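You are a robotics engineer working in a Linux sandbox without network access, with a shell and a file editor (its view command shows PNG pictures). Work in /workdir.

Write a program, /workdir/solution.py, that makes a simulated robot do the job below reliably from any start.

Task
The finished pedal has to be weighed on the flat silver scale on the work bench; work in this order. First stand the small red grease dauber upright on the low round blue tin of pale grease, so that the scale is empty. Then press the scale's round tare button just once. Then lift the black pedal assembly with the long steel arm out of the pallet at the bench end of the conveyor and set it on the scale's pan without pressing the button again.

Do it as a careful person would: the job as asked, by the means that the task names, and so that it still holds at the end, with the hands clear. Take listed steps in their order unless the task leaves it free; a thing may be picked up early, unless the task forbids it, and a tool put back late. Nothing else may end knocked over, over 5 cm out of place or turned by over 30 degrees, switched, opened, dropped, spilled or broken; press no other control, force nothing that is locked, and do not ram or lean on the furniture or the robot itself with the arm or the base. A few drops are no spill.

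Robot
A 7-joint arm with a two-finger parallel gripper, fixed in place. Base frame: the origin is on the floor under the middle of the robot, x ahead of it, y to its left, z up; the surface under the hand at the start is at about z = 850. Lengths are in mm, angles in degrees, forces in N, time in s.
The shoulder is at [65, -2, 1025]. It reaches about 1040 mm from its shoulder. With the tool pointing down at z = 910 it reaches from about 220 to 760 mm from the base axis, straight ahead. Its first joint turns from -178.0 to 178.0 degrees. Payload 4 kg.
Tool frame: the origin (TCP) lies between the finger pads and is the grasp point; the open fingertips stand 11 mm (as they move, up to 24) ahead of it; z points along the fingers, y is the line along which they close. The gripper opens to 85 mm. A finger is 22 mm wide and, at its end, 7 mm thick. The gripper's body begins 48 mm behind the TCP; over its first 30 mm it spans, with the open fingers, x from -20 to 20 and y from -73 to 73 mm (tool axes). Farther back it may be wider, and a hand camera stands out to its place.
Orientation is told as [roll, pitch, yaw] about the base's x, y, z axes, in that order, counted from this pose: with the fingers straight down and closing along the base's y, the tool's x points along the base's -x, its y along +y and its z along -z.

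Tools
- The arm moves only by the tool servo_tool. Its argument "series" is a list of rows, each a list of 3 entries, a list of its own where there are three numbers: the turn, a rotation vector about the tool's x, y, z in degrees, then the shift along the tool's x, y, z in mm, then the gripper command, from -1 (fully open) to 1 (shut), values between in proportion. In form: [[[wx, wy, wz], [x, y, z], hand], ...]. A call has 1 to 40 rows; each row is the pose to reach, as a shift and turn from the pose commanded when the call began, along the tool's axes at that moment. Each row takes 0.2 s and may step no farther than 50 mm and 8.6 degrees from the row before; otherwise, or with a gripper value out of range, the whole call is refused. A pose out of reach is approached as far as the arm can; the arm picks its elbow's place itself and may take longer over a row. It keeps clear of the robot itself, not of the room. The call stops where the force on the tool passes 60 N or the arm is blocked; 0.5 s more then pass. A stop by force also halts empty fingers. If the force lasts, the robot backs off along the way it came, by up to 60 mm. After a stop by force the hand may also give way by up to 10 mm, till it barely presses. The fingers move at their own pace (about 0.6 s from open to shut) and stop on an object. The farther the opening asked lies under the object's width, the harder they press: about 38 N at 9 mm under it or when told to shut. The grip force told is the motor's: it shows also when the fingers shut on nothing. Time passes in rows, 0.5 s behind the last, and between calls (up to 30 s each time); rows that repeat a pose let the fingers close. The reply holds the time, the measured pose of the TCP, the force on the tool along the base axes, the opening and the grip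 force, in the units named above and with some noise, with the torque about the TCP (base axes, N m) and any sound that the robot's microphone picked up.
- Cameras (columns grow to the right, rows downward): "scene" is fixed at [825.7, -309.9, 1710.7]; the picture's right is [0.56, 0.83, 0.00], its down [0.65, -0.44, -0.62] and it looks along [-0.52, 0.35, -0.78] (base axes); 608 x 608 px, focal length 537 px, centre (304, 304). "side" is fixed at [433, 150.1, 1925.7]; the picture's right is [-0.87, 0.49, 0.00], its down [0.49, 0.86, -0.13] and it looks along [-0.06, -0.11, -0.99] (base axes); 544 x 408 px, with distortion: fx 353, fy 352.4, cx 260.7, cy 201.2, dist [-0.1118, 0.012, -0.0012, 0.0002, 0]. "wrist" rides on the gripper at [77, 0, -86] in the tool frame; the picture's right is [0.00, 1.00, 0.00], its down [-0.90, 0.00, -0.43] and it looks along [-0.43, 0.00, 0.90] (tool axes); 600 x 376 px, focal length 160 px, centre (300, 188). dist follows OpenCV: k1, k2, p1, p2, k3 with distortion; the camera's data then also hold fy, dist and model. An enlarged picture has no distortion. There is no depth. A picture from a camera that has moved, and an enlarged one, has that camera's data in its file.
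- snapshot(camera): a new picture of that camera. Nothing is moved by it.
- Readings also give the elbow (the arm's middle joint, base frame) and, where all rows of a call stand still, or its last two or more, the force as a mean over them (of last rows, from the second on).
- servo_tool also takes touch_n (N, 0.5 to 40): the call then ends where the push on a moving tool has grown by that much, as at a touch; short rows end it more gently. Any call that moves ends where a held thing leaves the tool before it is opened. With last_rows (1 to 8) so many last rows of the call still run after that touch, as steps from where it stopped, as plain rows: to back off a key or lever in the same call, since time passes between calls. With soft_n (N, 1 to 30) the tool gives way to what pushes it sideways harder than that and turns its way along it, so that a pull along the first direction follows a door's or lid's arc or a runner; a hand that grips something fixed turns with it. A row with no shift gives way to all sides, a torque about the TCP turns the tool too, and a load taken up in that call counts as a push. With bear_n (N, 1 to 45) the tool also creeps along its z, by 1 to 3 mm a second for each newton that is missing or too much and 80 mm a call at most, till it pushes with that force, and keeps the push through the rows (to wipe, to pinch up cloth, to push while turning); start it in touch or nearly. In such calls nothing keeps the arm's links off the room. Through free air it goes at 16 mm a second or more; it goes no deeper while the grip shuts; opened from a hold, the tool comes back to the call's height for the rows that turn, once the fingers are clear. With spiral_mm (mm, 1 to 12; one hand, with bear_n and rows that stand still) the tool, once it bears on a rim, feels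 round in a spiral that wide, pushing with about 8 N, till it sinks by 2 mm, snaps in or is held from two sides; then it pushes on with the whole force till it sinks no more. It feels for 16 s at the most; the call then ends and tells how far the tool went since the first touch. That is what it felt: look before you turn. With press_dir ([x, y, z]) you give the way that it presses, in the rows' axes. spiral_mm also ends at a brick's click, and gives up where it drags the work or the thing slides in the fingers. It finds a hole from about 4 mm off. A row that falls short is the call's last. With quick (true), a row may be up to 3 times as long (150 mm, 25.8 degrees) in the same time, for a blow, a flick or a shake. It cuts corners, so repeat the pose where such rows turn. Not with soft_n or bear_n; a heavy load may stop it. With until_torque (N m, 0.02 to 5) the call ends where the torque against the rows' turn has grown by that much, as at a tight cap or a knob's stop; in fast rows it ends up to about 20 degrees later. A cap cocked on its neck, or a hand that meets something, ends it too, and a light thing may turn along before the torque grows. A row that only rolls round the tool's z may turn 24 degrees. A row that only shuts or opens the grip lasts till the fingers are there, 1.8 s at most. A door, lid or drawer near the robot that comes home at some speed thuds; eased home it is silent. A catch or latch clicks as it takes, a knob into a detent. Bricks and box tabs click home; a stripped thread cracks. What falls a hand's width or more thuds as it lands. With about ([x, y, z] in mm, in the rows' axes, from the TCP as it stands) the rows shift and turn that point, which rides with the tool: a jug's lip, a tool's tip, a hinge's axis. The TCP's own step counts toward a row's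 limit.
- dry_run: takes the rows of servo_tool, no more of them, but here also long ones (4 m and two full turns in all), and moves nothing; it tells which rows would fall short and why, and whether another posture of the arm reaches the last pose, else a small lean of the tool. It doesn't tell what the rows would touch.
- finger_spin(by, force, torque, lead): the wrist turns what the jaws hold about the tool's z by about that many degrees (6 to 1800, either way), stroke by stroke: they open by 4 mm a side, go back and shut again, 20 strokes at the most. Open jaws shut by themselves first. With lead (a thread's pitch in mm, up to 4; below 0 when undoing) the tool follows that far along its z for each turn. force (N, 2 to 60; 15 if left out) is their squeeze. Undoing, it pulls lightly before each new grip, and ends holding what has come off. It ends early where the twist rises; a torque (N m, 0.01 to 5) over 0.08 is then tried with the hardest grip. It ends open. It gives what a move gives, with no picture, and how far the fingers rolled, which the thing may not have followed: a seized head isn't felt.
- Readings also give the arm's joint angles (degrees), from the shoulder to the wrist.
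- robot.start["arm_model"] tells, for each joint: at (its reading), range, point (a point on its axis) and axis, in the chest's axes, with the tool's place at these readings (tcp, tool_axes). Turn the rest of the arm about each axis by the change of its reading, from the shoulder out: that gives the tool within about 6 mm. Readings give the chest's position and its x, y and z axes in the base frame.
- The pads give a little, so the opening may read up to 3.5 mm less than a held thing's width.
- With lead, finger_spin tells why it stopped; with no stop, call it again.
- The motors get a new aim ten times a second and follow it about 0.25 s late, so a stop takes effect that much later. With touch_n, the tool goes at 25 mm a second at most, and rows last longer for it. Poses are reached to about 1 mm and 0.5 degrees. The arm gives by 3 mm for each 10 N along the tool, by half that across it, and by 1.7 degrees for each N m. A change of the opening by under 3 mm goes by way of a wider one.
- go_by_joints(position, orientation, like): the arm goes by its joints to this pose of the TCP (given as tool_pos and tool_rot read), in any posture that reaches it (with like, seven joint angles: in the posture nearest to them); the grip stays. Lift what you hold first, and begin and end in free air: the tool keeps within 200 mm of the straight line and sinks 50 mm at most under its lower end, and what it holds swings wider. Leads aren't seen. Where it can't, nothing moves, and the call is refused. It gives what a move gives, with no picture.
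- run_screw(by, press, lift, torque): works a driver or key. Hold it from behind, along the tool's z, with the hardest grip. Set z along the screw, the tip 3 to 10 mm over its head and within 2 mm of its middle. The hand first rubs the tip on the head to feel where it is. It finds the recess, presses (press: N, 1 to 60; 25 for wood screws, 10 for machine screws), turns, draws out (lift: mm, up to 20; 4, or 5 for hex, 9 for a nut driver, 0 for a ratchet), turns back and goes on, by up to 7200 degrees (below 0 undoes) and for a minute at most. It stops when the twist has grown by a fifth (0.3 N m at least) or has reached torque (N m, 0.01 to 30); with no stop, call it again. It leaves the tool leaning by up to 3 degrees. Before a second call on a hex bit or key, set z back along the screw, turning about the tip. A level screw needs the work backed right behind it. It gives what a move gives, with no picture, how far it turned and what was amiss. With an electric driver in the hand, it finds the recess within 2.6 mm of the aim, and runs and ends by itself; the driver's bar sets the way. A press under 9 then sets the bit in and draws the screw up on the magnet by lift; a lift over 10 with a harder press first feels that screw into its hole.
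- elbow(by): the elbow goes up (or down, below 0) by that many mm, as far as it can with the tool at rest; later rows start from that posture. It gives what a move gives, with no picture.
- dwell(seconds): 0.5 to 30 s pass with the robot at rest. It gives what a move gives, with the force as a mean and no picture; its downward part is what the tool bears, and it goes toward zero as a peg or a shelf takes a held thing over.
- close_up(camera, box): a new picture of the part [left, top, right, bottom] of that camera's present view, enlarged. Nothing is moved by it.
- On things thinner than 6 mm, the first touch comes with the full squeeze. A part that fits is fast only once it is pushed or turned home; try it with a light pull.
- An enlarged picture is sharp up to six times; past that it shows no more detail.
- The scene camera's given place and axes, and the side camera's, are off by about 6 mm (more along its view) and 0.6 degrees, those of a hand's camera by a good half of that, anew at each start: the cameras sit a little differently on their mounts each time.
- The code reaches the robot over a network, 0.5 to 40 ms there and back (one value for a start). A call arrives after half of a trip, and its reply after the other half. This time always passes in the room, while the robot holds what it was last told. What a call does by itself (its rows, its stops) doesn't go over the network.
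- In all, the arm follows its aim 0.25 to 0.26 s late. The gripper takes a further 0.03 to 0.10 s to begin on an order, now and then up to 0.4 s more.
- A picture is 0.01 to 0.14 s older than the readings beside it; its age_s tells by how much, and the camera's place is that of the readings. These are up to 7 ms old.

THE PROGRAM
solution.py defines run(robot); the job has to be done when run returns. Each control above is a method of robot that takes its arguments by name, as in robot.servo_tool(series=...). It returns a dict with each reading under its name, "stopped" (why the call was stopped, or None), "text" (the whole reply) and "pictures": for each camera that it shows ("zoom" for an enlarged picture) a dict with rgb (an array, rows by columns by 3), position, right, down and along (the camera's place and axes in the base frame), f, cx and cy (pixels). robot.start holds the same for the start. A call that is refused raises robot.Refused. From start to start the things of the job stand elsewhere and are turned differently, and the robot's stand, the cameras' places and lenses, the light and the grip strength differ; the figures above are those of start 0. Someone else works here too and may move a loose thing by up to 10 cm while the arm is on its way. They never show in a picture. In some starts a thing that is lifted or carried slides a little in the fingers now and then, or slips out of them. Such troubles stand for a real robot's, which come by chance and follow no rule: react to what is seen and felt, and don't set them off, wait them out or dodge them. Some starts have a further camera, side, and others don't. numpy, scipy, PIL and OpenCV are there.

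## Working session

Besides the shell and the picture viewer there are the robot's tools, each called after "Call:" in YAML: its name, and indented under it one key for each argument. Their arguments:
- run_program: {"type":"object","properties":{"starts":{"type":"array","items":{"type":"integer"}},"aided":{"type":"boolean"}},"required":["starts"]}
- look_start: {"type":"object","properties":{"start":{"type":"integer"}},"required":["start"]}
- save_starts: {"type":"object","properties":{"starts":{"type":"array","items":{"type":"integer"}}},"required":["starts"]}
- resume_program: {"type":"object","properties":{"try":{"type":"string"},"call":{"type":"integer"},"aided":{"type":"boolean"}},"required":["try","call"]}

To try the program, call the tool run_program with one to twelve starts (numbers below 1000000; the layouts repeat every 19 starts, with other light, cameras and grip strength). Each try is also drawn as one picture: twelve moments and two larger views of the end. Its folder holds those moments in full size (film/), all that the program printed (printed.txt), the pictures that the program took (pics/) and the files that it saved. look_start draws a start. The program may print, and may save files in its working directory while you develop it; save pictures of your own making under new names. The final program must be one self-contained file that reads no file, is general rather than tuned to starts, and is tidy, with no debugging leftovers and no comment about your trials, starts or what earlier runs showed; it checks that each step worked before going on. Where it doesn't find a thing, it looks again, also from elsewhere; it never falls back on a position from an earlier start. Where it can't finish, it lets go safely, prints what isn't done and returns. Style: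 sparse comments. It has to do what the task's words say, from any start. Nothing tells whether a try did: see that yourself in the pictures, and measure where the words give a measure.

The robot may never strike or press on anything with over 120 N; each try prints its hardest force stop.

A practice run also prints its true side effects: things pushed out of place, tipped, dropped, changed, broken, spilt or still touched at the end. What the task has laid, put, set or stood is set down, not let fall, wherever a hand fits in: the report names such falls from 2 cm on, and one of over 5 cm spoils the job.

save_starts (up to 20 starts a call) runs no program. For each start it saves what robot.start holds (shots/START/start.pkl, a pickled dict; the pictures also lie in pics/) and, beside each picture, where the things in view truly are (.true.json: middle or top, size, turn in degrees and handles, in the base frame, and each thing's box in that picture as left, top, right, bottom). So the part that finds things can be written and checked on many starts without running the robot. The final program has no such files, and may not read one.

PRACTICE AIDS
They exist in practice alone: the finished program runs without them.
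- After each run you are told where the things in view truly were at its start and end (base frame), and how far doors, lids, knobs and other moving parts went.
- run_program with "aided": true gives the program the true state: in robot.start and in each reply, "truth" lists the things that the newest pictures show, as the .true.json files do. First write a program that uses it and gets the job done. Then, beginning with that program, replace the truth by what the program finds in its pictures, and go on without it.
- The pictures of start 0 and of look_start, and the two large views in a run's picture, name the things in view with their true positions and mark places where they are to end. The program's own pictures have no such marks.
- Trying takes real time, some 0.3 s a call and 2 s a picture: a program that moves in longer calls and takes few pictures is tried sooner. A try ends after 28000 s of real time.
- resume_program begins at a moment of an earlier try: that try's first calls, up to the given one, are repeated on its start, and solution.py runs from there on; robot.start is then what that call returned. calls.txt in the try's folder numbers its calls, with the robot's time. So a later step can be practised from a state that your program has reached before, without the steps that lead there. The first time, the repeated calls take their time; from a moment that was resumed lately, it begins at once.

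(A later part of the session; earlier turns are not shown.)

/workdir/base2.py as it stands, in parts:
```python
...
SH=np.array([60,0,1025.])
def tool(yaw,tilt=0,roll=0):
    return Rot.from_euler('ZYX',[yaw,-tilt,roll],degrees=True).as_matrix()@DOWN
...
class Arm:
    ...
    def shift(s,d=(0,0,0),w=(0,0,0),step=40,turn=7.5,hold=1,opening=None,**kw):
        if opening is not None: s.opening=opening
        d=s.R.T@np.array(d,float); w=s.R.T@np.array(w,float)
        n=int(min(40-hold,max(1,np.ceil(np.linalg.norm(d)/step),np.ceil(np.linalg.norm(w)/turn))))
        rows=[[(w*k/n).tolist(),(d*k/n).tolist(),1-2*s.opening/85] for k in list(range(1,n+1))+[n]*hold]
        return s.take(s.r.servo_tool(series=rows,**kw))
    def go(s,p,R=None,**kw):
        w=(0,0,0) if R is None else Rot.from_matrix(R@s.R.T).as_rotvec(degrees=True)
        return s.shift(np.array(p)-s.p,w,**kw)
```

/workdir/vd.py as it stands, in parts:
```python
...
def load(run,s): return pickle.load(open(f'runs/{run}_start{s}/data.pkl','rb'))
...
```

Call:
run_program:
  starts: [21,23,25,29,30,31,32,33,34,35,36,37]
  aided: true

```text
start 21: the program ran to its end; ended at 89 s after 52 calls; force stops 0; side effects: none; picture: runs/015_start21/film.png
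truly, at the start (base frame, mm): grease dauber middle [430.0, 470.0, 903.0], turned 155.0 degrees; grease tin middle [175.0, 419.0, 862.0], turned 109.0 degrees; parts scale tare button middle [345.0, 638.0, 869.0], slid to -0.0 (shut 0.0, open 2.0); pedal assembly middle [525.0, -98.0, 955.0], turned 180.0 degrees; parts scale pan top [400.0, 534.0, 868.0], turned -180.0 degrees; parts bin middle [30.0, 540.0, 885.0], turned -180.0 degrees; cap screw middle [19.0, 521.0, 859.0], turned 98.0 degrees; line direction switch middle [-125.0, 550.0, 947.0], turned to -40.0 degrees (shut -40.0, open 40.0); cap screw middle [65.0, 541.0, 859.0], turned -12.0 degrees; cap screw middle [31.0, 564.0, 859.0], turned 112.0 degrees; cap screw middle [42.0, 579.0, 859.0], turned -70.0 degrees; cap screw middle [47.0, 603.0, 859.0], turned -82.0 degrees; cap screw middle [-4.0, 583.0, 859.0], turned 4.0 degrees; far belt button middle [-125.0, 635.0, 943.0], slid to -0.0 (shut 0.0, open 4.0); ram switch middle [-220.0, 550.0, 947.0], turned to -40.0 degrees (shut -40.0, open 40.0)
truly, at the end (base frame, mm): grease dauber middle [176.0, 421.0, 909.0], turned 179.0 degrees; grease tin middle [175.0, 419.0, 862.0], turned 109.0 degrees; parts scale tare button middle [345.0, 638.0, 869.0], slid to -0.0 (shut 0.0, open 2.0); pedal assembly middle [403.0, 512.0, 926.0], turned 180.0 degrees; parts scale pan top [400.0, 534.0, 868.0], turned 180.0 degrees; pedal arm middle [350.0, 644.0, 963.0], turned to -0.0 degrees (shut 0.0, open 13.0); parts scale middle [400.0, 552.0, 859.0], turned 180.0 degrees; parts bin middle [30.0, 540.0, 885.0], turned -180.0 degrees; cap screw middle [-4.0, 583.0, 859.0], turned 4.0 degrees
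truly, parts that move: parts scale tare button slides from 0 (shut) to 2 (open) mm: -0 at the start, -0 to 1.3 on the way, -0 at the end; line direction switch turns from -40 (shut) to 40 (open) degrees: -40 at the start, -40 to -40 on the way, -40 at the end; far belt button slides from 0 (shut) to 4 (open) mm: -0 at the start, -0 to -0 on the way, -0 at the end; ram switch turns from -40 (shut) to 40 (open) degrees: -40 at the start, -40 to -40 on the way, -40 at the end; pedal arm turns from 0 (shut) to 13 (open) degrees: -0 at the start, -0 to -0 on the way, -0 at the end; line start button slides from 0 (shut) to 4 (open) mm: -0 at the start, -0 to -0 on the way, -0 at the end
done [  3. -22.  58.]

start 23: the program ran to its end; ended at 88 s after 52 calls; force stops 0; side effects: none; picture: runs/015_start23/film.png
truly, at the start (base frame, mm): grease dauber middle [401.0, 510.0, 903.0], turned -19.0 degrees; grease tin middle [199.0, 532.0, 862.0], turned 86.0 degrees; parts scale tare button middle [313.0, 566.0, 869.0], slid to -0.0 (shut 0.0, open 2.0); pedal assembly middle [525.0, -98.0, 955.0], turned 180.0 degrees; parts scale pan top [368.0, 462.0, 868.0], turned -180.0 degrees; parts bin middle [30.0, 540.0, 885.0], turned -180.0 degrees; cap screw middle [19.0, 521.0, 859.0], turned 98.0 degrees; cap screw middle [65.0, 541.0, 859.0], turned -12.0 degrees; cap screw middle [31.0, 564.0, 859.0], turned 112.0 degrees; line direction switch middle [-125.0, 550.0, 947.0], turned to -40.0 degrees (shut -40.0, open 40.0); cap screw middle [42.0, 579.0, 859.0], turned -70.0 degrees; cap screw middle [-4.0, 583.0, 859.0], turned 4.0 degrees; cap screw middle [47.0, 603.0, 859.0], turned -82.0 degrees; far belt button middle [-125.0, 635.0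, 943.0], slid to -0.0 (shut 0.0, open 4.0); ram switch middle [-220.0, 550.0, 947.0], turned to -40.0 degrees (shut -40.0, open 40.0); parts scale middle [368.0, 480.0, 859.0], turned -180.0 degrees
truly, at the end (base frame, mm): grease dauber middle [200.0, 532.0, 909.0], turned 0.0 degrees; grease tin middle [199.0, 532.0, 862.0], turned 86.0 degrees; parts scale tare button middle [313.0, 566.0, 869.0], slid to -0.0 (shut 0.0, open 2.0); pedal assembly middle [368.0, 438.0, 926.0], turned -180.0 degrees; parts scale pan top [368.0, 462.0, 868.0], turned 180.0 degrees; pedal arm middle [315.0, 570.0, 963.0], turned to -0.0 degrees (shut 0.0, open 13.0); parts scale middle [368.0, 480.0, 859.0], turned 180.0 degrees; parts bin middle [30.0, 540.0, 885.0], turned -180.0 degrees; black block middle [457.0, 97.0, 918.0], turned 180.0 degrees; cap screw middle [19.0, 521.0, 859.0], turned 98.0 degrees; cap screw middle [-4.0, 583.0, 859.0], turned 4.0 degrees
truly, parts that move: parts scale tare button slides from 0 (shut) to 2 (open) mm: -0 at the start, -0 to 1.5 on the way, -0 at the end; line direction switch turns from -40 (shut) to 40 (open) degrees: -40 at the start, -40 to -40 on the way, -40 at the end; far belt button slides from 0 (shut) to 4 (open) mm: -0 at the start, -0 to -0 on the way, -0 at the end; ram switch turns from -40 (shut) to 40 (open) degrees: -40 at the start, -40 to -40 on the way, -40 at the end; pedal arm turns from 0 (shut) to 13 (open) degrees: -0 at the start, -0 to -0 on the way, -0 at the end; line start button slides from 0 (shut) to 4 (open) mm: -0 at the start, -0 to -0 on the way, -0 at the end
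done [  0. -24.  58.]

start 25: the program ran to its end; ended at 80 s after 61 calls; force stops 0; side effects: pedal arm is still touched; picture: runs/015_start25/film.png
truly, at the start (base frame, mm): grease dauber middle [560.0, 490.0, 903.0], turned -26.0 degrees; grease tin middle [321.0, 481.0, 862.0], turned -88.0 degrees; parts scale tare button middle [520.0, 516.0, 869.0], slid to -0.0 (shut 0.0, open 2.0); pedal assembly middle [575.0, -148.0, 955.0], turned 180.0 degrees; parts scale pan top [575.0, 412.0, 868.0], turned 180.0 degrees; pedal arm middle [522.0, -16.0, 992.0], turned to -0.0 degrees (shut 0.0, open 13.0); black block middle [507.0, 47.0, 918.0], turned 180.0 degrees; fixture pallet middle [585.0, -50.0, 921.0], turned 180.0 degrees
truly, at the end (base frame, mm): grease dauber middle [322.0, 481.0, 909.0], turned -9.0 degrees; grease tin middle [321.0, 481.0, 862.0], turned -88.0 degrees; parts scale tare button middle [520.0, 516.0, 869.0], slid to -0.0 (shut 0.0, open 2.0); pedal assembly middle [575.0, -148.0, 955.0], turned 180.0 degrees; parts scale pan top [575.0, 412.0, 868.0], turned 180.0 degrees; pedal arm middle [522.0, -16.0, 992.0], turned to -0.0 degrees (shut 0.0, open 13.0); fixture pallet middle [585.0, -50.0, 921.0], turned 180.0 degrees; black block middle [507.0, 47.0, 918.0], turned 180.0 degrees
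truly, parts that move: parts scale tare button slides from 0 (shut) to 2 (open) mm: -0 at the start, -0 to 1.4 on the way, -0 at the end; pedal arm turns from 0 (shut) to 13 (open) degrees: -0 at the start, -0 to -0 on the way, -0 at the end
JAM

start 29: the program ran to its end; ended at 78 s after 48 calls; force stops 0; side effects: pedal arm is still touched; picture: runs/015_start29/film.png
truly, at the start (base frame, mm): grease dauber middle [573.0, 475.0, 903.0], turned -116.0 degrees; grease tin middle [223.0, 485.0, 862.0], turned 101.0 degrees; parts scale tare button middle [563.0, 516.0, 869.0], slid to -0.0 (shut 0.0, open 2.0); pedal assembly middle [575.0, -148.0, 955.0], turned 180.0 degrees; parts scale pan top [618.0, 412.0, 868.0], turned 180.0 degrees; cap screw middle [115.0, 491.0, 859.0], turned -12.0 degrees; parts bin middle [80.0, 490.0, 885.0], turned 180.0 degrees; cap screw middle [69.0, 471.0, 859.0], turned 98.0 degrees; cap screw middle [93.0, 529.0, 859.0], turned -70.0 degrees; cap screw middle [82.0, 514.0, 859.0], turned 112.0 degrees; cap screw middle [98.0, 553.0, 859.0], turned -82.0 degrees; cap screw middle [46.0, 533.0, 859.0], turned 4.0 degrees; line direction switch middle [-75.0, 500.0, 947.0], turned to -40.0 degrees (shut -40.0, open 40.0); pivot bush middle [116.0, 678.0, 864.0], turned 139.0 degrees; parts bin middle [80.0, 690.0, 885.0], turned 180.0 degrees; far belt button middle [-75.0, 585.0, 943.0], slid to -0.0 (shut 0.0, open 4.0)
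truly, at the end (base frame, mm): grease dauber middle [223.0, 487.0, 909.0], turned -89.0 degrees; grease tin middle [223.0, 485.0, 862.0], turned 101.0 degrees; parts scale tare button middle [563.0, 516.0, 869.0], slid to -0.0 (shut 0.0, open 2.0); pedal assembly middle [617.0, 389.0, 929.0], turned 180.0 degrees; parts scale pan top [618.0, 412.0, 868.0], turned 180.0 degrees; pedal arm middle [566.0, 522.0, 968.0], turned to -0.0 degrees (shut 0.0, open 13.0); parts scale middle [618.0, 430.0, 859.0], turned 180.0 degrees; black block middle [507.0, 47.0, 918.0], turned 180.0 degrees
truly, parts that move: parts scale tare button slides from 0 (shut) to 2 (open) mm: -0 at the start, -0 to 1.4 on the way, -0 at the end; line direction switch turns from -40 (shut) to 40 (open) degrees: -40 at the start, -40 to -40 on the way, -40 at the end; far belt button slides from 0 (shut) to 4 (open) mm: -0 at the start, -0 to -0 on the way, -0 at the end; pedal arm turns from 0 (shut) to 13 (open) degrees: -0 at the start, -0 to -0 on the way, -0 at the end
LOST pedal carry 76.5 [611.9 443.9 964. ]
[223. 487. 909.] [617. 389. 929.]

start 30: the program ran to its end; ended at 77 s after 48 calls; force stops 0; side effects: pedal arm is still touched; picture: runs/015_start30/film.png
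truly, at the start (base frame, mm): grease dauber middle [540.0, 428.0, 903.0], turned -152.0 degrees; grease tin middle [290.0, 371.0, 862.0], turned -168.0 degrees; parts scale tare button middle [499.0, 566.0, 869.0], slid to -0.0 (shut 0.0, open 2.0); pedal assembly middle [575.0, -98.0, 955.0], turned 180.0 degrees; parts scale pan top [554.0, 462.0, 868.0], turned 180.0 degrees; parts bin middle [80.0, 540.0, 885.0], turned -180.0 degrees; cap screw middle [69.0, 521.0, 859.0], turned 98.0 degrees; cap screw middle [115.0, 541.0, 859.0], turned -12.0 degrees; line direction switch middle [-75.0, 550.0, 947.0], turned to -40.0 degrees (shut -40.0, open 40.0); cap screw middle [81.0, 564.0, 859.0], turned 112.0 degrees; cap screw middle [92.0, 579.0, 859.0], turned -70.0 degrees; cap screw middle [97.0, 603.0, 859.0], turned -82.0 degrees; cap screw middle [46.0, 583.0, 859.0], turned 4.0 degrees; far belt button middle [-75.0, 635.0, 943.0], slid to -0.0 (shut 0.0, open 4.0); ram switch middle [-170.0, 550.0, 947.0], turned to -40.0 degrees (shut -40.0, open 40.0)
truly, at the end (base frame, mm): grease dauber middle [293.0, 372.0, 909.0], turned -135.0 degrees; grease tin middle [290.0, 371.0, 862.0], turned -168.0 degrees; parts scale tare button middle [499.0, 566.0, 869.0], slid to -0.0 (shut 0.0, open 2.0); pedal assembly middle [553.0, 435.0, 932.0], turned -180.0 degrees; parts scale pan top [554.0, 462.0, 868.0], turned -180.0 degrees; pedal arm middle [501.0, 569.0, 966.0], turned to -0.0 degrees (shut 0.0, open 13.0); parts scale middle [554.0, 480.0, 859.0], turned -180.0 degrees; black block middle [507.0, 97.0, 918.0], turned 180.0 degrees
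truly, parts that move: parts scale tare button slides from 0 (shut) to 2 (open) mm: -0 at the start, -0 to 1.3 on the way, -0 at the end; line direction switch turns from -40 (shut) to 40 (open) degrees: -40 at the start, -40 to -40 on the way, -40 at the end; far belt button slides from 0 (shut) to 4 (open) mm: -0 at the start, -0 to -0 on the way, -0 at the end; ram switch turns from -40 (shut) to 40 (open) degrees: -40 at the start, -40 to -40 on the way, -40 at the end; pedal arm turns from 0 (shut) to 13 (open) degrees: -0 at the start, -0 to -0 on the way, -0 at the end
LOST pedal carry 75.0 [547.4 491.  963.4]
[293. 372. 909.] [553. 435. 932.]

start 31: the program ran to its end; ended at 86 s after 61 calls; force stops 0; side effects: pedal arm is still touched; picture: runs/015_start31/film.png
truly, at the start (base frame, mm): grease dauber middle [627.0, 471.0, 903.0], turned 44.0 degrees; grease tin middle [187.0, 327.0, 862.0], turned -16.0 degrees; parts scale tare button middle [552.0, 516.0, 869.0], slid to -0.0 (shut 0.0, open 2.0); pedal assembly middle [625.0, -148.0, 955.0], turned 180.0 degrees; parts scale pan top [607.0, 412.0, 868.0], turned 180.0 degrees; parts bin middle [130.0, 490.0, 885.0], turned 180.0 degrees; cap screw middle [165.0, 491.0, 859.0], turned -12.0 degrees; cap screw middle [119.0, 471.0, 859.0], turned 98.0 degrees; cap screw middle [132.0, 514.0, 859.0], turned 112.0 degrees; cap screw middle [143.0, 529.0, 859.0], turned -70.0 degrees; line direction switch middle [-25.0, 500.0, 947.0], turned to -40.0 degrees (shut -40.0, open 40.0); cap screw middle [148.0, 553.0, 859.0], turned -82.0 degrees; cap screw middle [96.0, 533.0, 859.0], turned 4.0 degrees; pivot bush middle [166.0, 678.0, 864.0], turned 139.0 degrees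; parts bin middle [130.0, 690.0, 885.0], turned 180.0 degrees; ram switch middle [-120.0, 500.0, 947.0], turned to -40.0 degrees (shut -40.0, open 40.0)
truly, at the end (base frame, mm): grease dauber middle [188.0, 327.0, 909.0], turned 73.0 degrees; grease tin middle [187.0, 327.0, 862.0], turned -16.0 degrees; parts scale tare button middle [552.0, 516.0, 869.0], slid to -0.0 (shut 0.0, open 2.0); pedal assembly middle [625.0, -148.0, 955.0], turned 180.0 degrees; parts scale pan top [607.0, 412.0, 868.0], turned 180.0 degrees; pedal arm middle [572.0, -16.0, 992.0], turned to -0.0 degrees (shut 0.0, open 13.0); fixture pallet middle [635.0, -50.0, 921.0], turned 180.0 degrees; black block middle [557.0, 47.0, 918.0], turned 180.0 degrees
truly, parts that move: parts scale tare button slides from 0 (shut) to 2 (open) mm: -0 at the start, -0 to 1.5 on the way, -0 at the end; line direction switch turns from -40 (shut) to 40 (open) degrees: -40 at the start, -40 to -40 on the way, -40 at the end; ram switch turns from -40 (shut) to 40 (open) degrees: -40 at the start, -40 to -40 on the way, -40 at the end; pedal arm turns from 0 (shut) to 13 (open) degrees: -0 at the start, -0 to -0 on the way, -0 at the end
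JAM

start 32: the program ran to its end; ended at 85 s after 52 calls; force stops 0; side effects: none; picture: runs/015_start32/film.png
truly, at the start (base frame, mm): grease dauber middle [398.0, 438.0, 903.0], turned -35.0 degrees; grease tin middle [225.0, 331.0, 862.0], turned -172.0 degrees; parts scale tare button middle [364.0, 516.0, 869.0], slid to -0.0 (shut 0.0, open 2.0); pedal assembly middle [575.0, -148.0, 955.0], turned 180.0 degrees; parts scale pan top [419.0, 412.0, 868.0], turned -180.0 degrees; pedal arm middle [522.0, -16.0, 992.0], turned to -0.0 degrees (shut 0.0, open 13.0); black block middle [507.0, 47.0, 918.0], turned 180.0 degrees; parts scale middle [419.0, 430.0, 859.0], turned -180.0 degrees
truly, at the end (base frame, mm): grease dauber middle [224.0, 331.0, 909.0], turned -24.0 degrees; grease tin middle [225.0, 331.0, 862.0], turned -172.0 degrees; parts scale tare button middle [364.0, 516.0, 869.0], slid to -0.0 (shut 0.0, open 2.0); pedal assembly middle [418.0, 391.0, 926.0], turned -180.0 degrees; parts scale pan top [419.0, 412.0, 868.0], turned 180.0 degrees; pedal arm middle [365.0, 522.0, 963.0], turned to -0.0 degrees (shut 0.0, open 13.0); parts scale middle [419.0, 430.0, 859.0], turned 180.0 degrees; cap screw middle [115.0, 491.0, 859.0], turned -12.0 degrees; parts bin middle [80.0, 490.0, 885.0], turned -180.0 degrees; cap screw middle [92.0, 529.0, 859.0], turned -70.0 degrees; black block middle [507.0, 47.0, 918.0], turned 180.0 degrees; cap screw middle [97.0, 553.0, 859.0], turned -82.0 degrees; cap screw middle [81.0, 514.0, 859.0], turned 112.0 degrees; cap screw middle [69.0, 471.0, 859.0], turned 98.0 degrees; cap screw middle [46.0, 533.0, 859.0], turned 4.0 degrees; pivot bush middle [116.0, 678.0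, 864.0], turned 139.0 degrees
truly, parts that move: parts scale tare button slides from 0 (shut) to 2 (open) mm: -0 at the start, -0 to 1.6 on the way, -0 at the end; pedal arm turns from 0 (shut) to 13 (open) degrees: -0 at the start, -0 to -0 on the way, -0 at the end; line direction switch turns from -40 (shut) to 40 (open) degrees: -40 at the start, -40 to -40 on the way, -40 at the end; far belt button slides from 0 (shut) to 4 (open) mm: -0 at the start, -0 to -0 on the way, -0 at the end
done [ -1. -21.  58.]

start 33: the program ran to its end; ended at 16 s after 15 calls; force stops 0; side effects: none; picture: runs/015_start33/film.png
truly, at the start (base frame, mm): grease dauber middle [354.0, 619.0, 903.0], turned -42.0 degrees; grease tin middle [171.0, 470.0, 862.0], turned 72.0 degrees; parts scale tare button middle [345.0, 717.0, 869.0], slid to -0.0 (shut 0.0, open 2.0); pedal assembly middle [525.0, -98.0, 955.0], turned 180.0 degrees; parts scale pan top [400.0, 613.0, 868.0], turned 180.0 degrees; parts bin middle [30.0, 540.0, 885.0], turned -180.0 degrees; cap screw middle [65.0, 541.0, 859.0], turned -12.0 degrees; cap screw middle [19.0, 521.0, 859.0], turned 98.0 degrees; cap screw middle [31.0, 564.0, 859.0], turned 112.0 degrees; cap screw middle [42.0, 579.0, 859.0], turned -70.0 degrees; line direction switch middle [-125.0, 550.0, 947.0], turned to -40.0 degrees (shut -40.0, open 40.0); cap screw middle [47.0, 603.0, 859.0], turned -82.0 degrees; cap screw middle [-4.0, 583.0, 859.0], turned 4.0 degrees
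truly, at the end (base frame, mm): grease dauber middle [269.0, 551.0, 885.0], turned -35.0 degrees; grease tin middle [171.0, 470.0, 862.0], turned 72.0 degrees; parts scale tare button middle [345.0, 717.0, 869.0], slid to -0.0 (shut 0.0, open 2.0); pedal assembly middle [525.0, -98.0, 955.0], turned 180.0 degrees; parts scale pan top [400.0, 613.0, 868.0], turned 180.0 degrees; cap screw middle [65.0, 541.0, 859.0], turned -12.0 degrees; parts bin middle [30.0, 540.0, 885.0], turned -180.0 degrees; cap screw middle [42.0, 579.0, 859.0], turned -70.0 degrees; cap screw middle [47.0, 603.0, 859.0], turned -82.0 degrees; cap screw middle [31.0, 564.0, 859.0], turned 112.0 degrees; cap screw middle [19.0, 521.0, 859.0], turned 98.0 degrees; cap screw middle [-4.0, 583.0, 859.0], turned 4.0 degrees; parts scale middle [400.0, 631.0, 859.0], turned 180.0 degrees; pivot bush middle [66.0, 728.0, 864.0], turned 139.0 degrees; parts bin middle [30.0, 740.0, 885.0], turned 180.0 degrees; pivot bush middle [11.0, 726.0, 864.0], turned -56.0 degrees
truly, parts that move: parts scale tare button slides from 0 (shut) to 2 (open) mm: -0 at the start, -0 to -0 on the way, -0 at the end; line direction switch turns from -40 (shut) to 40 (open) degrees: -40 at the start, -40 to -40 on the way, -40 at the end; pedal arm turns from 0 (shut) to 13 (open) degrees: -0 at the start, -0 to -0 on the way, -0 at the end
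LOST dauber carry 14.6 [199.3 495.1 945.3]
[269. 551. 885.] [525. -98. 955.]

start 34: the program ran to its end; ended at 81 s after 48 calls; force stops 0; side effects: pedal arm is still touched; picture: runs/015_start34/film.png
truly, at the start (base frame, mm): grease dauber middle [496.0, 574.0, 903.0], turned 34.0 degrees; grease tin middle [292.0, 715.0, 862.0], turned 17.0 degrees; parts scale tare button middle [445.0, 619.0, 869.0], slid to -0.0 (shut 0.0, open 2.0); pedal assembly middle [625.0, -148.0, 955.0], turned 180.0 degrees; parts scale pan top [500.0, 515.0, 868.0], turned 180.0 degrees; line direction switch middle [-25.0, 500.0, 947.0], turned to -40.0 degrees (shut -40.0, open 40.0); ram switch middle [-120.0, 500.0, 947.0], turned to -40.0 degrees (shut -40.0, open 40.0); far belt button middle [-25.0, 585.0, 943.0], slid to -0.0 (shut 0.0, open 4.0); parts bin middle [130.0, 490.0, 885.0], turned 180.0 degrees; cap screw middle [119.0, 471.0, 859.0], turned 98.0 degrees; near belt button middle [-120.0, 585.0, 943.0], slid to -0.0 (shut 0.0, open 4.0); cap screw middle [132.0, 514.0, 859.0], turned 112.0 degrees; cap screw middle [96.0, 533.0, 859.0], turned 4.0 degrees; cap screw middle [165.0, 491.0, 859.0], turned -12.0 degrees; cap screw middle [143.0, 529.0, 859.0], turned -70.0 degrees; cap screw middle [148.0, 553.0, 859.0], turned -82.0 degrees
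truly, at the end (base frame, mm): grease dauber middle [292.0, 715.0, 909.0], turned 54.0 degrees; grease tin middle [292.0, 715.0, 862.0], turned 17.0 degrees; parts scale tare button middle [445.0, 619.0, 869.0], slid to -0.0 (shut 0.0, open 2.0); pedal assembly middle [496.0, 491.0, 929.0], turned 180.0 degrees; parts scale pan top [500.0, 515.0, 868.0], turned 180.0 degrees; pedal arm middle [444.0, 623.0, 966.0], turned to -0.0 degrees (shut 0.0, open 13.0); parts scale middle [500.0, 533.0, 859.0], turned 180.0 degrees; cap screw middle [165.0, 491.0, 859.0], turned -12.0 degrees; cap screw middle [148.0, 553.0, 859.0], turned -82.0 degrees; cap screw middle [143.0, 529.0, 859.0], turned -70.0 degrees; pivot bush middle [166.0, 678.0, 864.0], turned 139.0 degrees; parts bin middle [130.0, 490.0, 885.0], turned 180.0 degrees; cap screw middle [132.0, 514.0, 859.0], turned 112.0 degrees; parts bin middle [130.0, 690.0, 885.0], turned 180.0 degrees; cap screw middle [119.0, 471.0, 859.0], turned 98.0 degrees; pivot bush middle [158.0, 748.0, 863.0], turned 180.0 degrees
truly, parts that move: parts scale tare button slides from 0 (shut) to 2 (open) mm: -0 at the start, -0 to 1.1 on the way, -0 at the end; line direction switch turns from -40 (shut) to 40 (open) degrees: -40 at the start, -40 to -40 on the way, -40 at the end; ram switch turns from -40 (shut) to 40 (open) degrees: -40 at the start, -40 to -40 on the way, -40 at the end; far belt button slides from 0 (shut) to 4 (open) mm: -0 at the start, -0 to -0 on the way, -0 at the end; near belt button slides from 0 (shut) to 4 (open) mm: -0 at the start, -0 to -0 on the way, -0 at the end; pedal arm turns from 0 (shut) to 13 (open) degrees: -0 at the start, -0 to -0 on the way, -0 at the end
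LOST pedal carry 79.1 [490.8 546.3 974.7]
[292. 715. 909.] [496. 491. 929.]

start 35: the program ran to its end; ended at 15 s after 13 calls; force stops 0; side effects: none; picture: runs/015_start35/film.png
truly, at the start (base frame, mm): grease dauber middle [467.0, 493.0, 903.0], turned -152.0 degrees; grease tin middle [288.0, 451.0, 862.0], turned -148.0 degrees; parts scale tare button middle [395.0, 619.0, 869.0], slid to -0.0 (shut 0.0, open 2.0); pedal assembly middle [575.0, -148.0, 955.0], turned 180.0 degrees; parts scale pan top [450.0, 515.0, 868.0], turned 180.0 degrees; pedal arm middle [522.0, -16.0, 992.0], turned to -0.0 degrees (shut 0.0, open 13.0); black block middle [507.0, 47.0, 918.0], turned 180.0 degrees; fixture pallet middle [585.0, -50.0, 921.0], turned 180.0 degrees
truly, at the end (base frame, mm): grease dauber middle [467.0, 493.0, 903.0], turned -152.0 degrees; grease tin middle [288.0, 451.0, 862.0], turned -148.0 degrees; parts scale tare button middle [395.0, 619.0, 869.0], slid to -0.0 (shut 0.0, open 2.0); pedal assembly middle [575.0, -148.0, 955.0], turned 180.0 degrees; parts scale pan top [450.0, 515.0, 868.0], turned 180.0 degrees; parts scale middle [450.0, 533.0, 859.0], turned 180.0 degrees; black block middle [507.0, 47.0, 918.0], turned 180.0 degrees; pedal arm middle [522.0, -16.0, 992.0], turned to -0.0 degrees (shut 0.0, open 13.0); parts bin middle [80.0, 490.0, 885.0], turned 180.0 degrees; cap screw middle [69.0, 471.0, 859.0], turned 98.0 degrees; cap screw middle [93.0, 529.0, 859.0], turned -70.0 degrees
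truly, parts that move: parts scale tare button slides from 0 (shut) to 2 (open) mm: -0 at the start, -0 to -0 on the way, -0 at the end; pedal arm turns from 0 (shut) to 13 (open) degrees: -0 at the start, -0 to -0 on the way, -0 at the end
LOST dauber lift 13.1 [ 359.3  308.1 1147.2]
[467. 493. 903.] [ 575. -148.  955.]

start 36: the program ran to its end; ended at 98 s after 56 calls; force stops 0; side effects: none; picture: runs/015_start36/film.png
truly, at the start (base frame, mm): grease dauber middle [650.0, 289.0, 903.0], turned 27.0 degrees; grease tin middle [232.0, 290.0, 862.0], turned -8.0 degrees; parts scale tare button middle [552.0, 466.0, 869.0], slid to -0.0 (shut 0.0, open 2.0); pedal assembly middle [575.0, -198.0, 955.0], turned 180.0 degrees; parts scale pan top [607.0, 362.0, 868.0], turned 180.0 degrees; pedal arm middle [522.0, -66.0, 992.0], turned to -0.0 degrees (shut 0.0, open 13.0); black block middle [507.0, -3.0, 918.0], turned 180.0 degrees; fixture pallet middle [585.0, -100.0, 921.0], turned 180.0 degrees; parts scale middle [607.0, 380.0, 859.0], turned 180.0 degrees
truly, at the end (base frame, mm): grease dauber middle [232.0, 290.0, 909.0], turned 57.0 degrees; grease tin middle [232.0, 290.0, 862.0], turned -8.0 degrees; parts scale tare button middle [552.0, 466.0, 869.0], slid to -0.0 (shut 0.0, open 2.0); pedal assembly middle [607.0, 339.0, 926.0], turned 180.0 degrees; parts scale pan top [607.0, 362.0, 868.0], turned 180.0 degrees; pedal arm middle [554.0, 471.0, 963.0], turned to -0.0 degrees (shut 0.0, open 13.0); parts scale middle [607.0, 380.0, 859.0], turned 180.0 degrees; black block middle [507.0, -3.0, 918.0], turned 180.0 degrees
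truly, parts that move: parts scale tare button slides from 0 (shut) to 2 (open) mm: -0 at the start, -0 to 1.4 on the way, -0 at the end; pedal arm turns from 0 (shut) to 13 (open) degrees: -0 at the start, -0 to -0 on the way, -0 at the end; line direction switch turns from -40 (shut) to 40 (open) degrees: -40 at the start, -40 to -40 on the way, -40 at the end; far belt button slides from 0 (shut) to 4 (open) mm: -0 at the start, -0 to -0 on the way, -0 at the end
done [  0. -23.  58.]

start 37: the program ran to its end; ended at 91 s after 52 calls; force stops 0; side effects: none; picture: runs/015_start37/film.png
truly, at the start (base frame, mm): grease dauber middle [506.0, 478.0, 903.0], turned 94.0 degrees; grease tin middle [247.0, 515.0, 862.0], turned -101.0 degrees; parts scale tare button middle [451.0, 516.0, 869.0], slid to -0.0 (shut 0.0, open 2.0); pedal assembly middle [575.0, -148.0, 955.0], turned 180.0 degrees; parts scale pan top [506.0, 412.0, 868.0], turned 180.0 degrees; parts bin middle [80.0, 490.0, 885.0], turned 180.0 degrees; cap screw middle [69.0, 471.0, 859.0], turned 98.0 degrees; cap screw middle [115.0, 491.0, 859.0], turned -12.0 degrees; line direction switch middle [-75.0, 500.0, 947.0], turned to -40.0 degrees (shut -40.0, open 40.0); cap screw middle [82.0, 514.0, 859.0], turned 112.0 degrees; cap screw middle [93.0, 529.0, 859.0], turned -70.0 degrees; cap screw middle [98.0, 553.0, 859.0], turned -82.0 degrees; cap screw middle [46.0, 533.0, 859.0], turned 4.0 degrees; far belt button middle [-75.0, 585.0, 943.0], slid to -0.0 (shut 0.0, open 4.0); ram switch middle [-170.0, 500.0, 947.0], turned to -40.0 degrees (shut -40.0, open 40.0); pivot bush middle [116.0, 678.0, 864.0], turned 139.0 degrees
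truly, at the end (base frame, mm): grease dauber middle [249.0, 514.0, 909.0], turned 116.0 degrees; grease tin middle [247.0, 515.0, 862.0], turned -101.0 degrees; parts scale tare button middle [452.0, 516.0, 869.0], slid to -0.0 (shut 0.0, open 2.0); pedal assembly middle [507.0, 390.0, 926.0], turned 180.0 degrees; parts scale pan top [506.0, 412.0, 868.0], turned 180.0 degrees; pedal arm middle [454.0, 523.0, 963.0], turned to -0.0 degrees (shut 0.0, open 13.0); parts scale middle [506.0, 430.0, 859.0], turned 180.0 degrees; black block middle [507.0, 47.0, 918.0], turned 180.0 degrees
truly, parts that move: parts scale tare button slides from 0 (shut) to 2 (open) mm: -0 at the start, -0 to 1.5 on the way, -0 at the end; line direction switch turns from -40 (shut) to 40 (open) degrees: -40 at the start, -40 to -40 on the way, -40 at the end; far belt button slides from 0 (shut) to 4 (open) mm: -0 at the start, -0 to -0 on the way, -0 at the end; ram switch turns from -40 (shut) to 40 (open) degrees: -40 at the start, -40 to -40 on the way, -40 at the end; line start button slides from 0 (shut) to 4 (open) mm: -0 at the start, -0 to -0 on the way, -0 at the end; pedal arm turns from 0 (shut) to 13 (open) degrees: -0 at the start, -0 to -0 on the way, -0 at the end
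done [  1. -22.  58.]
```

```bash
cd /workdir && for s in 33 35; do echo "=== $s"; cut -c1-170 runs/015_start$s/log.txt; done; for s in 25 31; do echo "=== $s"; sed -n '/^centre/,$p' runs/015_start$s/log.txt | head -9| cut -c1-150; done;  for s in 21 29 30 34; do echo "=== $s"; sed -n '/^take/,/^carry/p' runs/015_start$s/log.txt | grep -v moved| cut -c1-170; done; for s in 23 32 36 37; do echo "=== $s"; grep -o 'REL.*' runs/015_start$s/log.txt | tr '\n' ' ' | sed 's/REL//g;s/\. */ /g'; echo; done
```

```text
=== 33
up 1.0 [ 157.   341.5 1197.4] [0.2 0.2 0.4] [-0.01  0.    0.  ] 85.3 0.0  
survey 3.1 [ 360.   400.2 1130.8] [-0.3  0.2  0. ] [-0.01  0.02  0.03] 85.3 0.1  
hover 5.2 [ 333.7  606.7 1032.5] [-0.1 -0.3  0.5] [-0.01 -0.02  0.  ] 70.5 0.0  
near 6.8 [346.1 612.1 973.7] [-0.8  0.1  0. ] [-0.01 -0.04  0.01] 69.9 0.0  
down 8.4 [354.  618.7 922.3] [ 0.4 -0.2 -0.2] [-0.03 -0.02 -0.03] 70.4 0.1  
shut 10.2 [353.8 618.8 922.3] [-0.1  0.  -0. ] [ 0.01 -0.01  0.01] 21.4 35.5  REL [  0.   0. -19.] 0
lift 11.7 [354.1 619.3 945. ] [-0.2  0.1 -0.1] [ 0.01 -0.01 -0.06] 21.4 35.1  REL [ -0.  -0. -19.] 0
go 14.6 [199.3 495.1 945.3] [-1.1  0.5  0.3] [-0.07 -0.1  -0.01] 0.3 28.0 ['stopped in row 12: the held thing left the tool; t'] REL [ 70.  56. -60.] 0
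   moved grease dauber [354. 619. 903.] [269. 551. 885.] 0 -35.0 at tin_held
=== 35
up 1.0 [ 359.3  112.1 1190.2] [-0.   0.1 -0. ] [-0.02  0.    0.02] 85.3 0.0  
survey 7.7 [ 359.3  308.1 1147.2] [ 0.2 -0.2 -1.2] [0.   0.   0.01] 85.3 0.1 ['stopped in row 9: the arm was blocked; the command'] 
hover 9.0 [ 359.3  308.1 1147.2] [-0.3 -0.5  0.4] [0.03 0.02 0.02] 70.6 0.1 ['out of reach, approached as far as the arm can: ro'] 
near 9.7 [ 359.3  308.1 1147.2] [ 0.9 -0.7 -0.2] [-0.02  0.01  0.  ] 70.6 0.0 ['out of reach, approached as far as the arm can: ro'] 
down 10.4 [ 359.3  308.1 1147.2] [ 0.3 -0.3 -0.2] [-0.03  0.01  0.02] 70.6 0.1 ['out of reach, approached as far as the arm can: ro'] 
shut 12.4 [ 359.3  308.1 1147.2] [-0.   0.  -0.1] [-0.01  0.01 -0.02] 0.3 33.6  REL [ 108.  185. -244.] 0
lift 13.1 [ 359.3  308.1 1147.2] [0.8 0.1 0.5] [0.02 0.   0.03] 0.3 33.5 ['out of reach, approached as far as the arm can: ro'] REL [ 108.  185. -244.] 0
=== 25
centre 43.4 [ 567.9  -75.7 1012.1] [-0.7 -0.1  0.2] [-0.11 -0.07 -0.06] 11.8 21.0  
open 44.5 [ 567.9  -75.7 1012.1] [-0.2  0.  -0.1] [ 0.01  0.01 -0.04] 14.7 0.1  
slide 47.3 [567.9 -93.4 989. ] [-0.6 -0.1 -0.4] [-0.04 -0.01 -0.06] 14.7 0.0  
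shut 49.6 [568.  -93.4 989.1] [0.4 0.1 0.1] [-0.02 -0.07  0.  ] 12.2 20.9  
take 51.6 [568.1 -93.6 989.2] [  4.4   1.3 -13.5] [-0.2  -0.37 -0.03] 12.2 21.2  REL [  7. -54. -34.] 0
rise 53.3 [568.1 -93.5 989.3] [  1.3   0.  -11.6] [-0.09 -0.15  0.1 ] 12.2 20.7 ['stopped in row 5: the force on the tool changed by'] REL [  7. -54. 
rise 54.6 [568.1 -93.4 989.3] [ 2.4 -2.2 -5.7] [ 0.01 -0.1   0.04] 12.2 20.7 ['stopped in row 4: the force on the tool changed by'] REL [  7. -55. -34
rise 56.0 [568.1 -93.4 989.3] [-1.  -0.9 -2.9] [-0.02 -0.12 -0.04] 12.2 20.8 ['stopped in row 4: the force on the tool changed by'] REL [  7. -55. -34
rise 57.2 [568.1 -93.4 989.4] [ 0.2 -1.4  0.7] [ 0.04  0.07 -0.01] 12.2 20.6 ['stopped in row 3: the force on the tool changed by'] REL [  7. -55. -34
=== 31
centre 45.9 [ 617.9  -75.8 1009.1] [-0.8  0.1  0.2] [ 0.07 -0.15 -0.08] 11.9 31.8  
open 47.0 [ 618.1  -75.6 1010.1] [ 0.2 -0.3 -0.6] [0.03 0.   0.03] 14.6 0.0  
slide 49.7 [619.  -95.2 989.4] [-0.4  0.  -0.5] [-0.01 -0.01 -0.02] 14.6 0.0  
shut 52.0 [618.1 -94.9 989.4] [-0.   0.   0.3] [0.12 0.1  0.06] 12.2 31.6  
take 53.9 [618.3 -94.9 989.5] [-2.2 -1.6 -9.5] [ 0.02 -0.5   0.02] 12.2 31.8  REL [  7. -53. -34.] 0
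rise 55.1 [618.2 -94.9 989.5] [-3.6 -1.5 -0.7] [-0.01 -0.38  0.  ] 12.2 31.2 ['stopped in row 3: the force on the tool changed by'] REL [  7. -53. -34
rise 56.6 [618.1 -94.9 989.5] [-2.7 -1.1 -0.5] [0.   0.03 0.02] 12.2 31.1 ['stopped in row 5: the force on the tool changed by'] REL [  7. -53. -34.] 
rise 57.9 [618.2 -94.9 989.5] [-4.7 -1.8  0.1] [ 0.02 -0.26  0.02] 12.2 31.4 ['stopped in row 4: the force on the tool changed by'] REL [  7. -53. -34
rise 59.3 [618.2 -94.9 989.5] [-6.1 -0.6 -0.3] [ 0.01 -0.14 -0.04] 12.2 31.6 ['stopped in row 4: the force on the tool changed by'] REL [  7. -53. -34
=== 21
take 51.8 [517.7 -43.7 989.5] [  0.1  -2.6 -15.7] [-0.18 -0.22  0.06] 12.2 25.8  REL [  7. -54. -34.] 1
rise 55.1 [ 518.2  -44.  1000.2] [ -2.6  -1.1 -15.7] [-0.12 -0.04  0.  ] 12.2 26.4  REL [  7. -54. -33.] 0
rise 58.5 [ 517.2  -45.6 1014.7] [  0.2  -0.  -14.3] [ 0.01 -0.16  0.  ] 12.2 25.9  REL [  7. -53. -34.] 0
rise 61.8 [ 517.8  -45.2 1025.2] [ -0.1  -0.  -14. ] [ 0.04 -0.16  0.  ] 12.2 25.9  REL [  7. -54. -34.] 0
lift 63.6 [ 517.1  -45.  1058.3] [  0.   -0.2 -14.1] [ 0.03 -0.17  0.  ] 12.2 26.2  REL [  7. -54. -33.] 0
lift 65.9 [ 518.4  -45.5 1137. ] [ -0.1   0.1 -14.2] [-0.01 -0.22 -0.02] 12.2 25.5  REL [  7. -54. -34.] 0
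over 69.2 [ 517.3  103.9 1139.7] [  0.7   0.  -14.2] [-0.02 -0.13  0.02] 12.2 25.8  REL [  7. -54. -39.] 0
over 71.5 [ 517.2  253.5 1140. ] [  0.8  -0.1 -14.1] [-0.03 -0.16 -0.01] 12.2 25.5  REL [  7. -54. -39.] 0
carry 77.2 [ 396.1  566.9 1007. ] [  0.   -0.  -14.5] [ 0.01 -0.18  0.  ] 12.2 26.1  REL [  7. -54. -47.] 1
=== 29
take 52.4 [568.6 -94.4 991. ] [  0.8  -1.7 -14.9] [-0.05 -0.18  0.01] 12.1 27.3  REL [  6. -54. -35.] 0
rise 55.7 [ 568.7  -94.8 1001.5] [ -0.4  -0.3 -14.7] [-0.02 -0.14  0.  ] 12.1 28.1  REL [  6. -53. -34.] 0
rise 59.8 [ 568.4  -95.4 1016.8] [ -0.2  -0.2 -14.6] [-0.03 -0.19  0.02] 12.1 27.9  REL [  7. -54. -35.] 0
rise 63.1 [ 568.8  -94.5 1026. ] [ -0.1   0.2 -14.5] [-0.02 -0.14  0.01] 12.1 28.0  REL [  6. -54. -35.] 0
lift 64.9 [ 568.5  -94.9 1059.9] [  0.1  -0.1 -14.5] [-0.01 -0.23 -0.03] 12.1 27.6  REL [  6. -53. -35.] 0
lift 67.2 [ 541.3  -94.3 1140.2] [ -0.1   0.1 -13.8] [-0.02 -0.19  0.01] 12.1 28.2  REL [  7. -54. -35.] 0
over 69.6 [ 540.7   55.9 1140. ] [  0.1   1.  -15.4] [-0.01 -0.16  0.01] 12.1 28.4  REL [  6. -54. -35.] 0
over 71.9 [ 540.5  205.6 1139.7] [  0.6  -0.6 -15.1] [ 0.   -0.19 -0.06] 12.1 28.4  REL [  6. -54. -35.] 0
carry 76.5 [611.9 443.9 964. ] [ -0.4   0.2 -11. ] [-0.23 -0.47 -0.07] 12.1 27.4 ['stopped in row 18: the arm was blocked; the comman'] REL [  5. -55. -35.] 3
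=== 30
take 51.2 [567.9 -43.8 988.9] [ -0.7  -0.8 -14.8] [-0.15 -0.05  0.1 ] 11.9 26.9  REL [  7. -54. -33.] 0
rise 54.5 [ 568.   -43.5 1000.8] [ -1.4  -1.  -15.2] [-0.06 -0.15  0.03] 11.9 26.6  REL [  7. -54. -34.] 0
rise 57.8 [ 567.6  -44.5 1014.2] [ -0.4   0.1 -14. ] [ 0.   -0.21 -0.02] 11.9 27.0  REL [  6. -54. -33.] 0
rise 61.9 [ 567.2  -44.1 1024.1] [  0.1  -0.1 -14.3] [ 0.01 -0.15  0.01] 11.9 26.9  REL [  7. -54. -33.] 0
lift 63.6 [ 566.2  -45.3 1060. ] [ -0.1  -0.2 -14.2] [ 0.02 -0.19 -0.01] 11.9 26.4  REL [  7. -54. -34.] 0
lift 65.9 [ 540.9  -45.2 1136.8] [ -0.1  -0.2 -14.2] [-0.02 -0.2  -0.06] 11.9 26.9  REL [  6. -54. -34.] 0
over 68.3 [ 541.8  104.5 1139. ] [  0.7   0.9 -14.6] [ 0.01 -0.19 -0.03] 11.9 26.9  REL [  7. -54. -34.] 0
over 70.6 [ 540.2  256.7 1138.2] [  1.    0.  -13.6] [ 0.   -0.16 -0.01] 11.9 27.0  REL [  7. -55. -34.] 0
carry 75.0 [547.4 491.  963.4] [ -0.2   0.4 -13.8] [ 0.09 -0.31 -0.05] 11.9 26.8 ['stopped in row 17: the arm was blocked; the comman'] REL [  6. -56. -31.] 3
=== 34
take 53.7 [618.5 -93.5 989.7] [  0.3  -0.6 -14.2] [-0.04 -0.21  0.03] 11.9 23.6  REL [  6. -54. -35.] 0
rise 57.0 [ 619.1  -93.3 1000.6] [ -0.7  -0.5 -15.2] [-0.08 -0.1   0.01] 11.9 24.4  REL [  7. -55. -35.] 1
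rise 61.1 [ 618.4  -93.8 1015.9] [  0.    0.  -14.4] [ 0.01 -0.2   0.03] 11.9 23.7  REL [  7. -54. -35.] 0
rise 64.4 [ 618.3  -94.1 1025.1] [ -0.    0.  -14.2] [ 0.03 -0.17  0.02] 11.9 24.0  REL [  7. -55. -34.] 0
lift 66.2 [ 617.6  -94.3 1060.7] [ -0.1  -0.  -14.5] [ 0.03 -0.19  0.01] 11.9 23.5  REL [  6. -55. -35.] 0
lift 69.0 [ 541.5  -94.4 1138.5] [ -0.2  -0.  -14.3] [ 0.02 -0.19 -0.04] 11.9 23.9  REL [  6. -55. -40.] 1
over 71.3 [ 540.7   57.9 1139.3] [  0.1   0.  -14.6] [ 0.02 -0.14 -0.03] 11.9 23.7  REL [  6. -55. -41.] 1
over 73.7 [ 542.9  206.4 1139.5] [  0.6   0.4 -13.9] [-0.01 -0.16  0.02] 11.9 23.8  REL [  6. -54. -40.] 1
carry 79.1 [490.8 546.3 974.7] [ -0.3   0.4 -14.2] [ 0.23 -0.35  0.02] 11.9 23.9 ['stopped in row 22: the arm was blocked; the comman'] REL [  5. -56. -46.] 2
=== 23
 [ -1 -0 -22 ] 0  [ -0 0 -21 ] 0  [  0 -0 -22 ] 0  [ -0 -0 -22 ] 0  [  6 -54 -35 ] 0  [  7 -55 -34 ] 0  [  7 -54 -34 ] 0  [  7 -55 -34 ] 0  [  6 -55 -34 ] 0  [  7 -54 -34 ] 0  [  7 -55 -35 ] 0  [  6 -56 -35 ] 0  [  6 -55 -34 ] 0  [  7 -55 -35 ] 0  [  7 -55 -35 ] 0 
=== 32
 [ -2 -1 -19 ] 0  [ -1 -0 -20 ] 0  [ -2 -1 -19 ] 0  [ -2 -1 -19 ] 0  [  6 -54 -34 ] 0  [  7 -54 -34 ] 0  [  6 -54 -34 ] 0  [  6 -53 -34 ] 0  [  6 -54 -34 ] 0  [  6 -54 -35 ] 0  [  6 -54 -46 ] 1  [  7 -52 -53 ] 1  [  6 -52 -53 ] 1  [  7 -54 -52 ] 0  [  7 -54 -52 ] 0 
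=== 36
 [  1 1 -19 ] 0  [  0 0 -20 ] 0  [  0 0 -19 ] 0  [  1 0 -19 ] 0  [  6 -54 -33 ] 0  [  6 -54 -37 ] 0  [  6 -54 -36 ] 0  [  7 -55 -37 ] 0  [  7 -55 -37 ] 0  [  7 -55 -37 ] 1  [  7 -54 -36 ] 0  [  7 -55 -37 ] 0  [  6 -54 -37 ] 1  [  7 -55 -40 ] 1  [  7 -54 -40 ] 0  [  7 -55 -40 ] 0 
=== 37
 [  1 0 -20 ] 0  [  1 0 -20 ] 0  [  1 1 -21 ] 0  [  1 1 -20 ] 0  [  7 -55 -34 ] 0  [  7 -55 -34 ] 0  [  7 -55 -34 ] 0  [  6 -55 -34 ] 0  [  6 -55 -34 ] 0  [  7 -55 -34 ] 0  [  6 -54 -34 ] 1  [  7 -55 -34 ] 1  [  7 -55 -34 ] 0  [  6 -55 -34 ] 0  [  6 -55 -34 ] 0 
```

```bash
cd /workdir && tail -6 runs/015_start30/calls.txt; head -4 runs/015_start35/calls.txt; cat > exp.py <<'E'
def run(robot):
    a=Arm(robot); a.opening=0; L=open('log.txt','w',buffering=1)
    def lg(n,r):
        odd=[l[:45] for l in r['text'].split('\n') if l.startswith(('heard','stopped','out of'))]
        e=Rot.from_matrix(a.R@tool(-90,-15).T).as_rotvec(degrees=True)
        print(n,round(np.hypot(a.p[0]-60,a.p[1])),a.p,e.round(1),a.F.round(1),r['joint angles'],r['elbow'],odd or '',file=L); return r
    q=np.array([547,494,1040.]); u=(q-SH)*[1,1,0]; u/=np.linalg.norm(u)
    lg('near',a.go(q-80*u,step=20,hold=3))
    for k in range(10):
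        r=lg('out',a.shift(10*u,step=5,hold=5))
        if r['stopped']: break
    lg('in',a.shift(-60*u,step=10,hold=5))
    lg('near',a.go(q-40*u,step=10,hold=3))
    lg('turn',a.shift(w=[0,0,-40],turn=4,hold=3))
    for k in range(10):
        r=lg('out',a.shift(10*u,step=5,hold=5))
        if r['stopped']: break
E
cat base2.py exp.py > solution.py; python3 -c "
import pickle
s=pickle.load(open('shots/16/start.pkl','rb')); print(s['joint angles'],s['tool_pos'],s['elbow'])"
```

```text
43 68.3 s servo_tool
44 70.6 s servo_tool
45 75.0 s servo_tool
46 76.5 s dwell
47 76.5 s snapshot
48 76.5 s snapshot
1 1.0 s servo_tool
2 7.7 s servo_tool
3 7.7 s snapshot
4 9.0 s servo_tool
[40.2, 14.3, -1.4, 65.9, 0.3, 99.8, 138.5] [370.2, 272.5, 1176.8] [141.8, 63.6, 1431.6]
```

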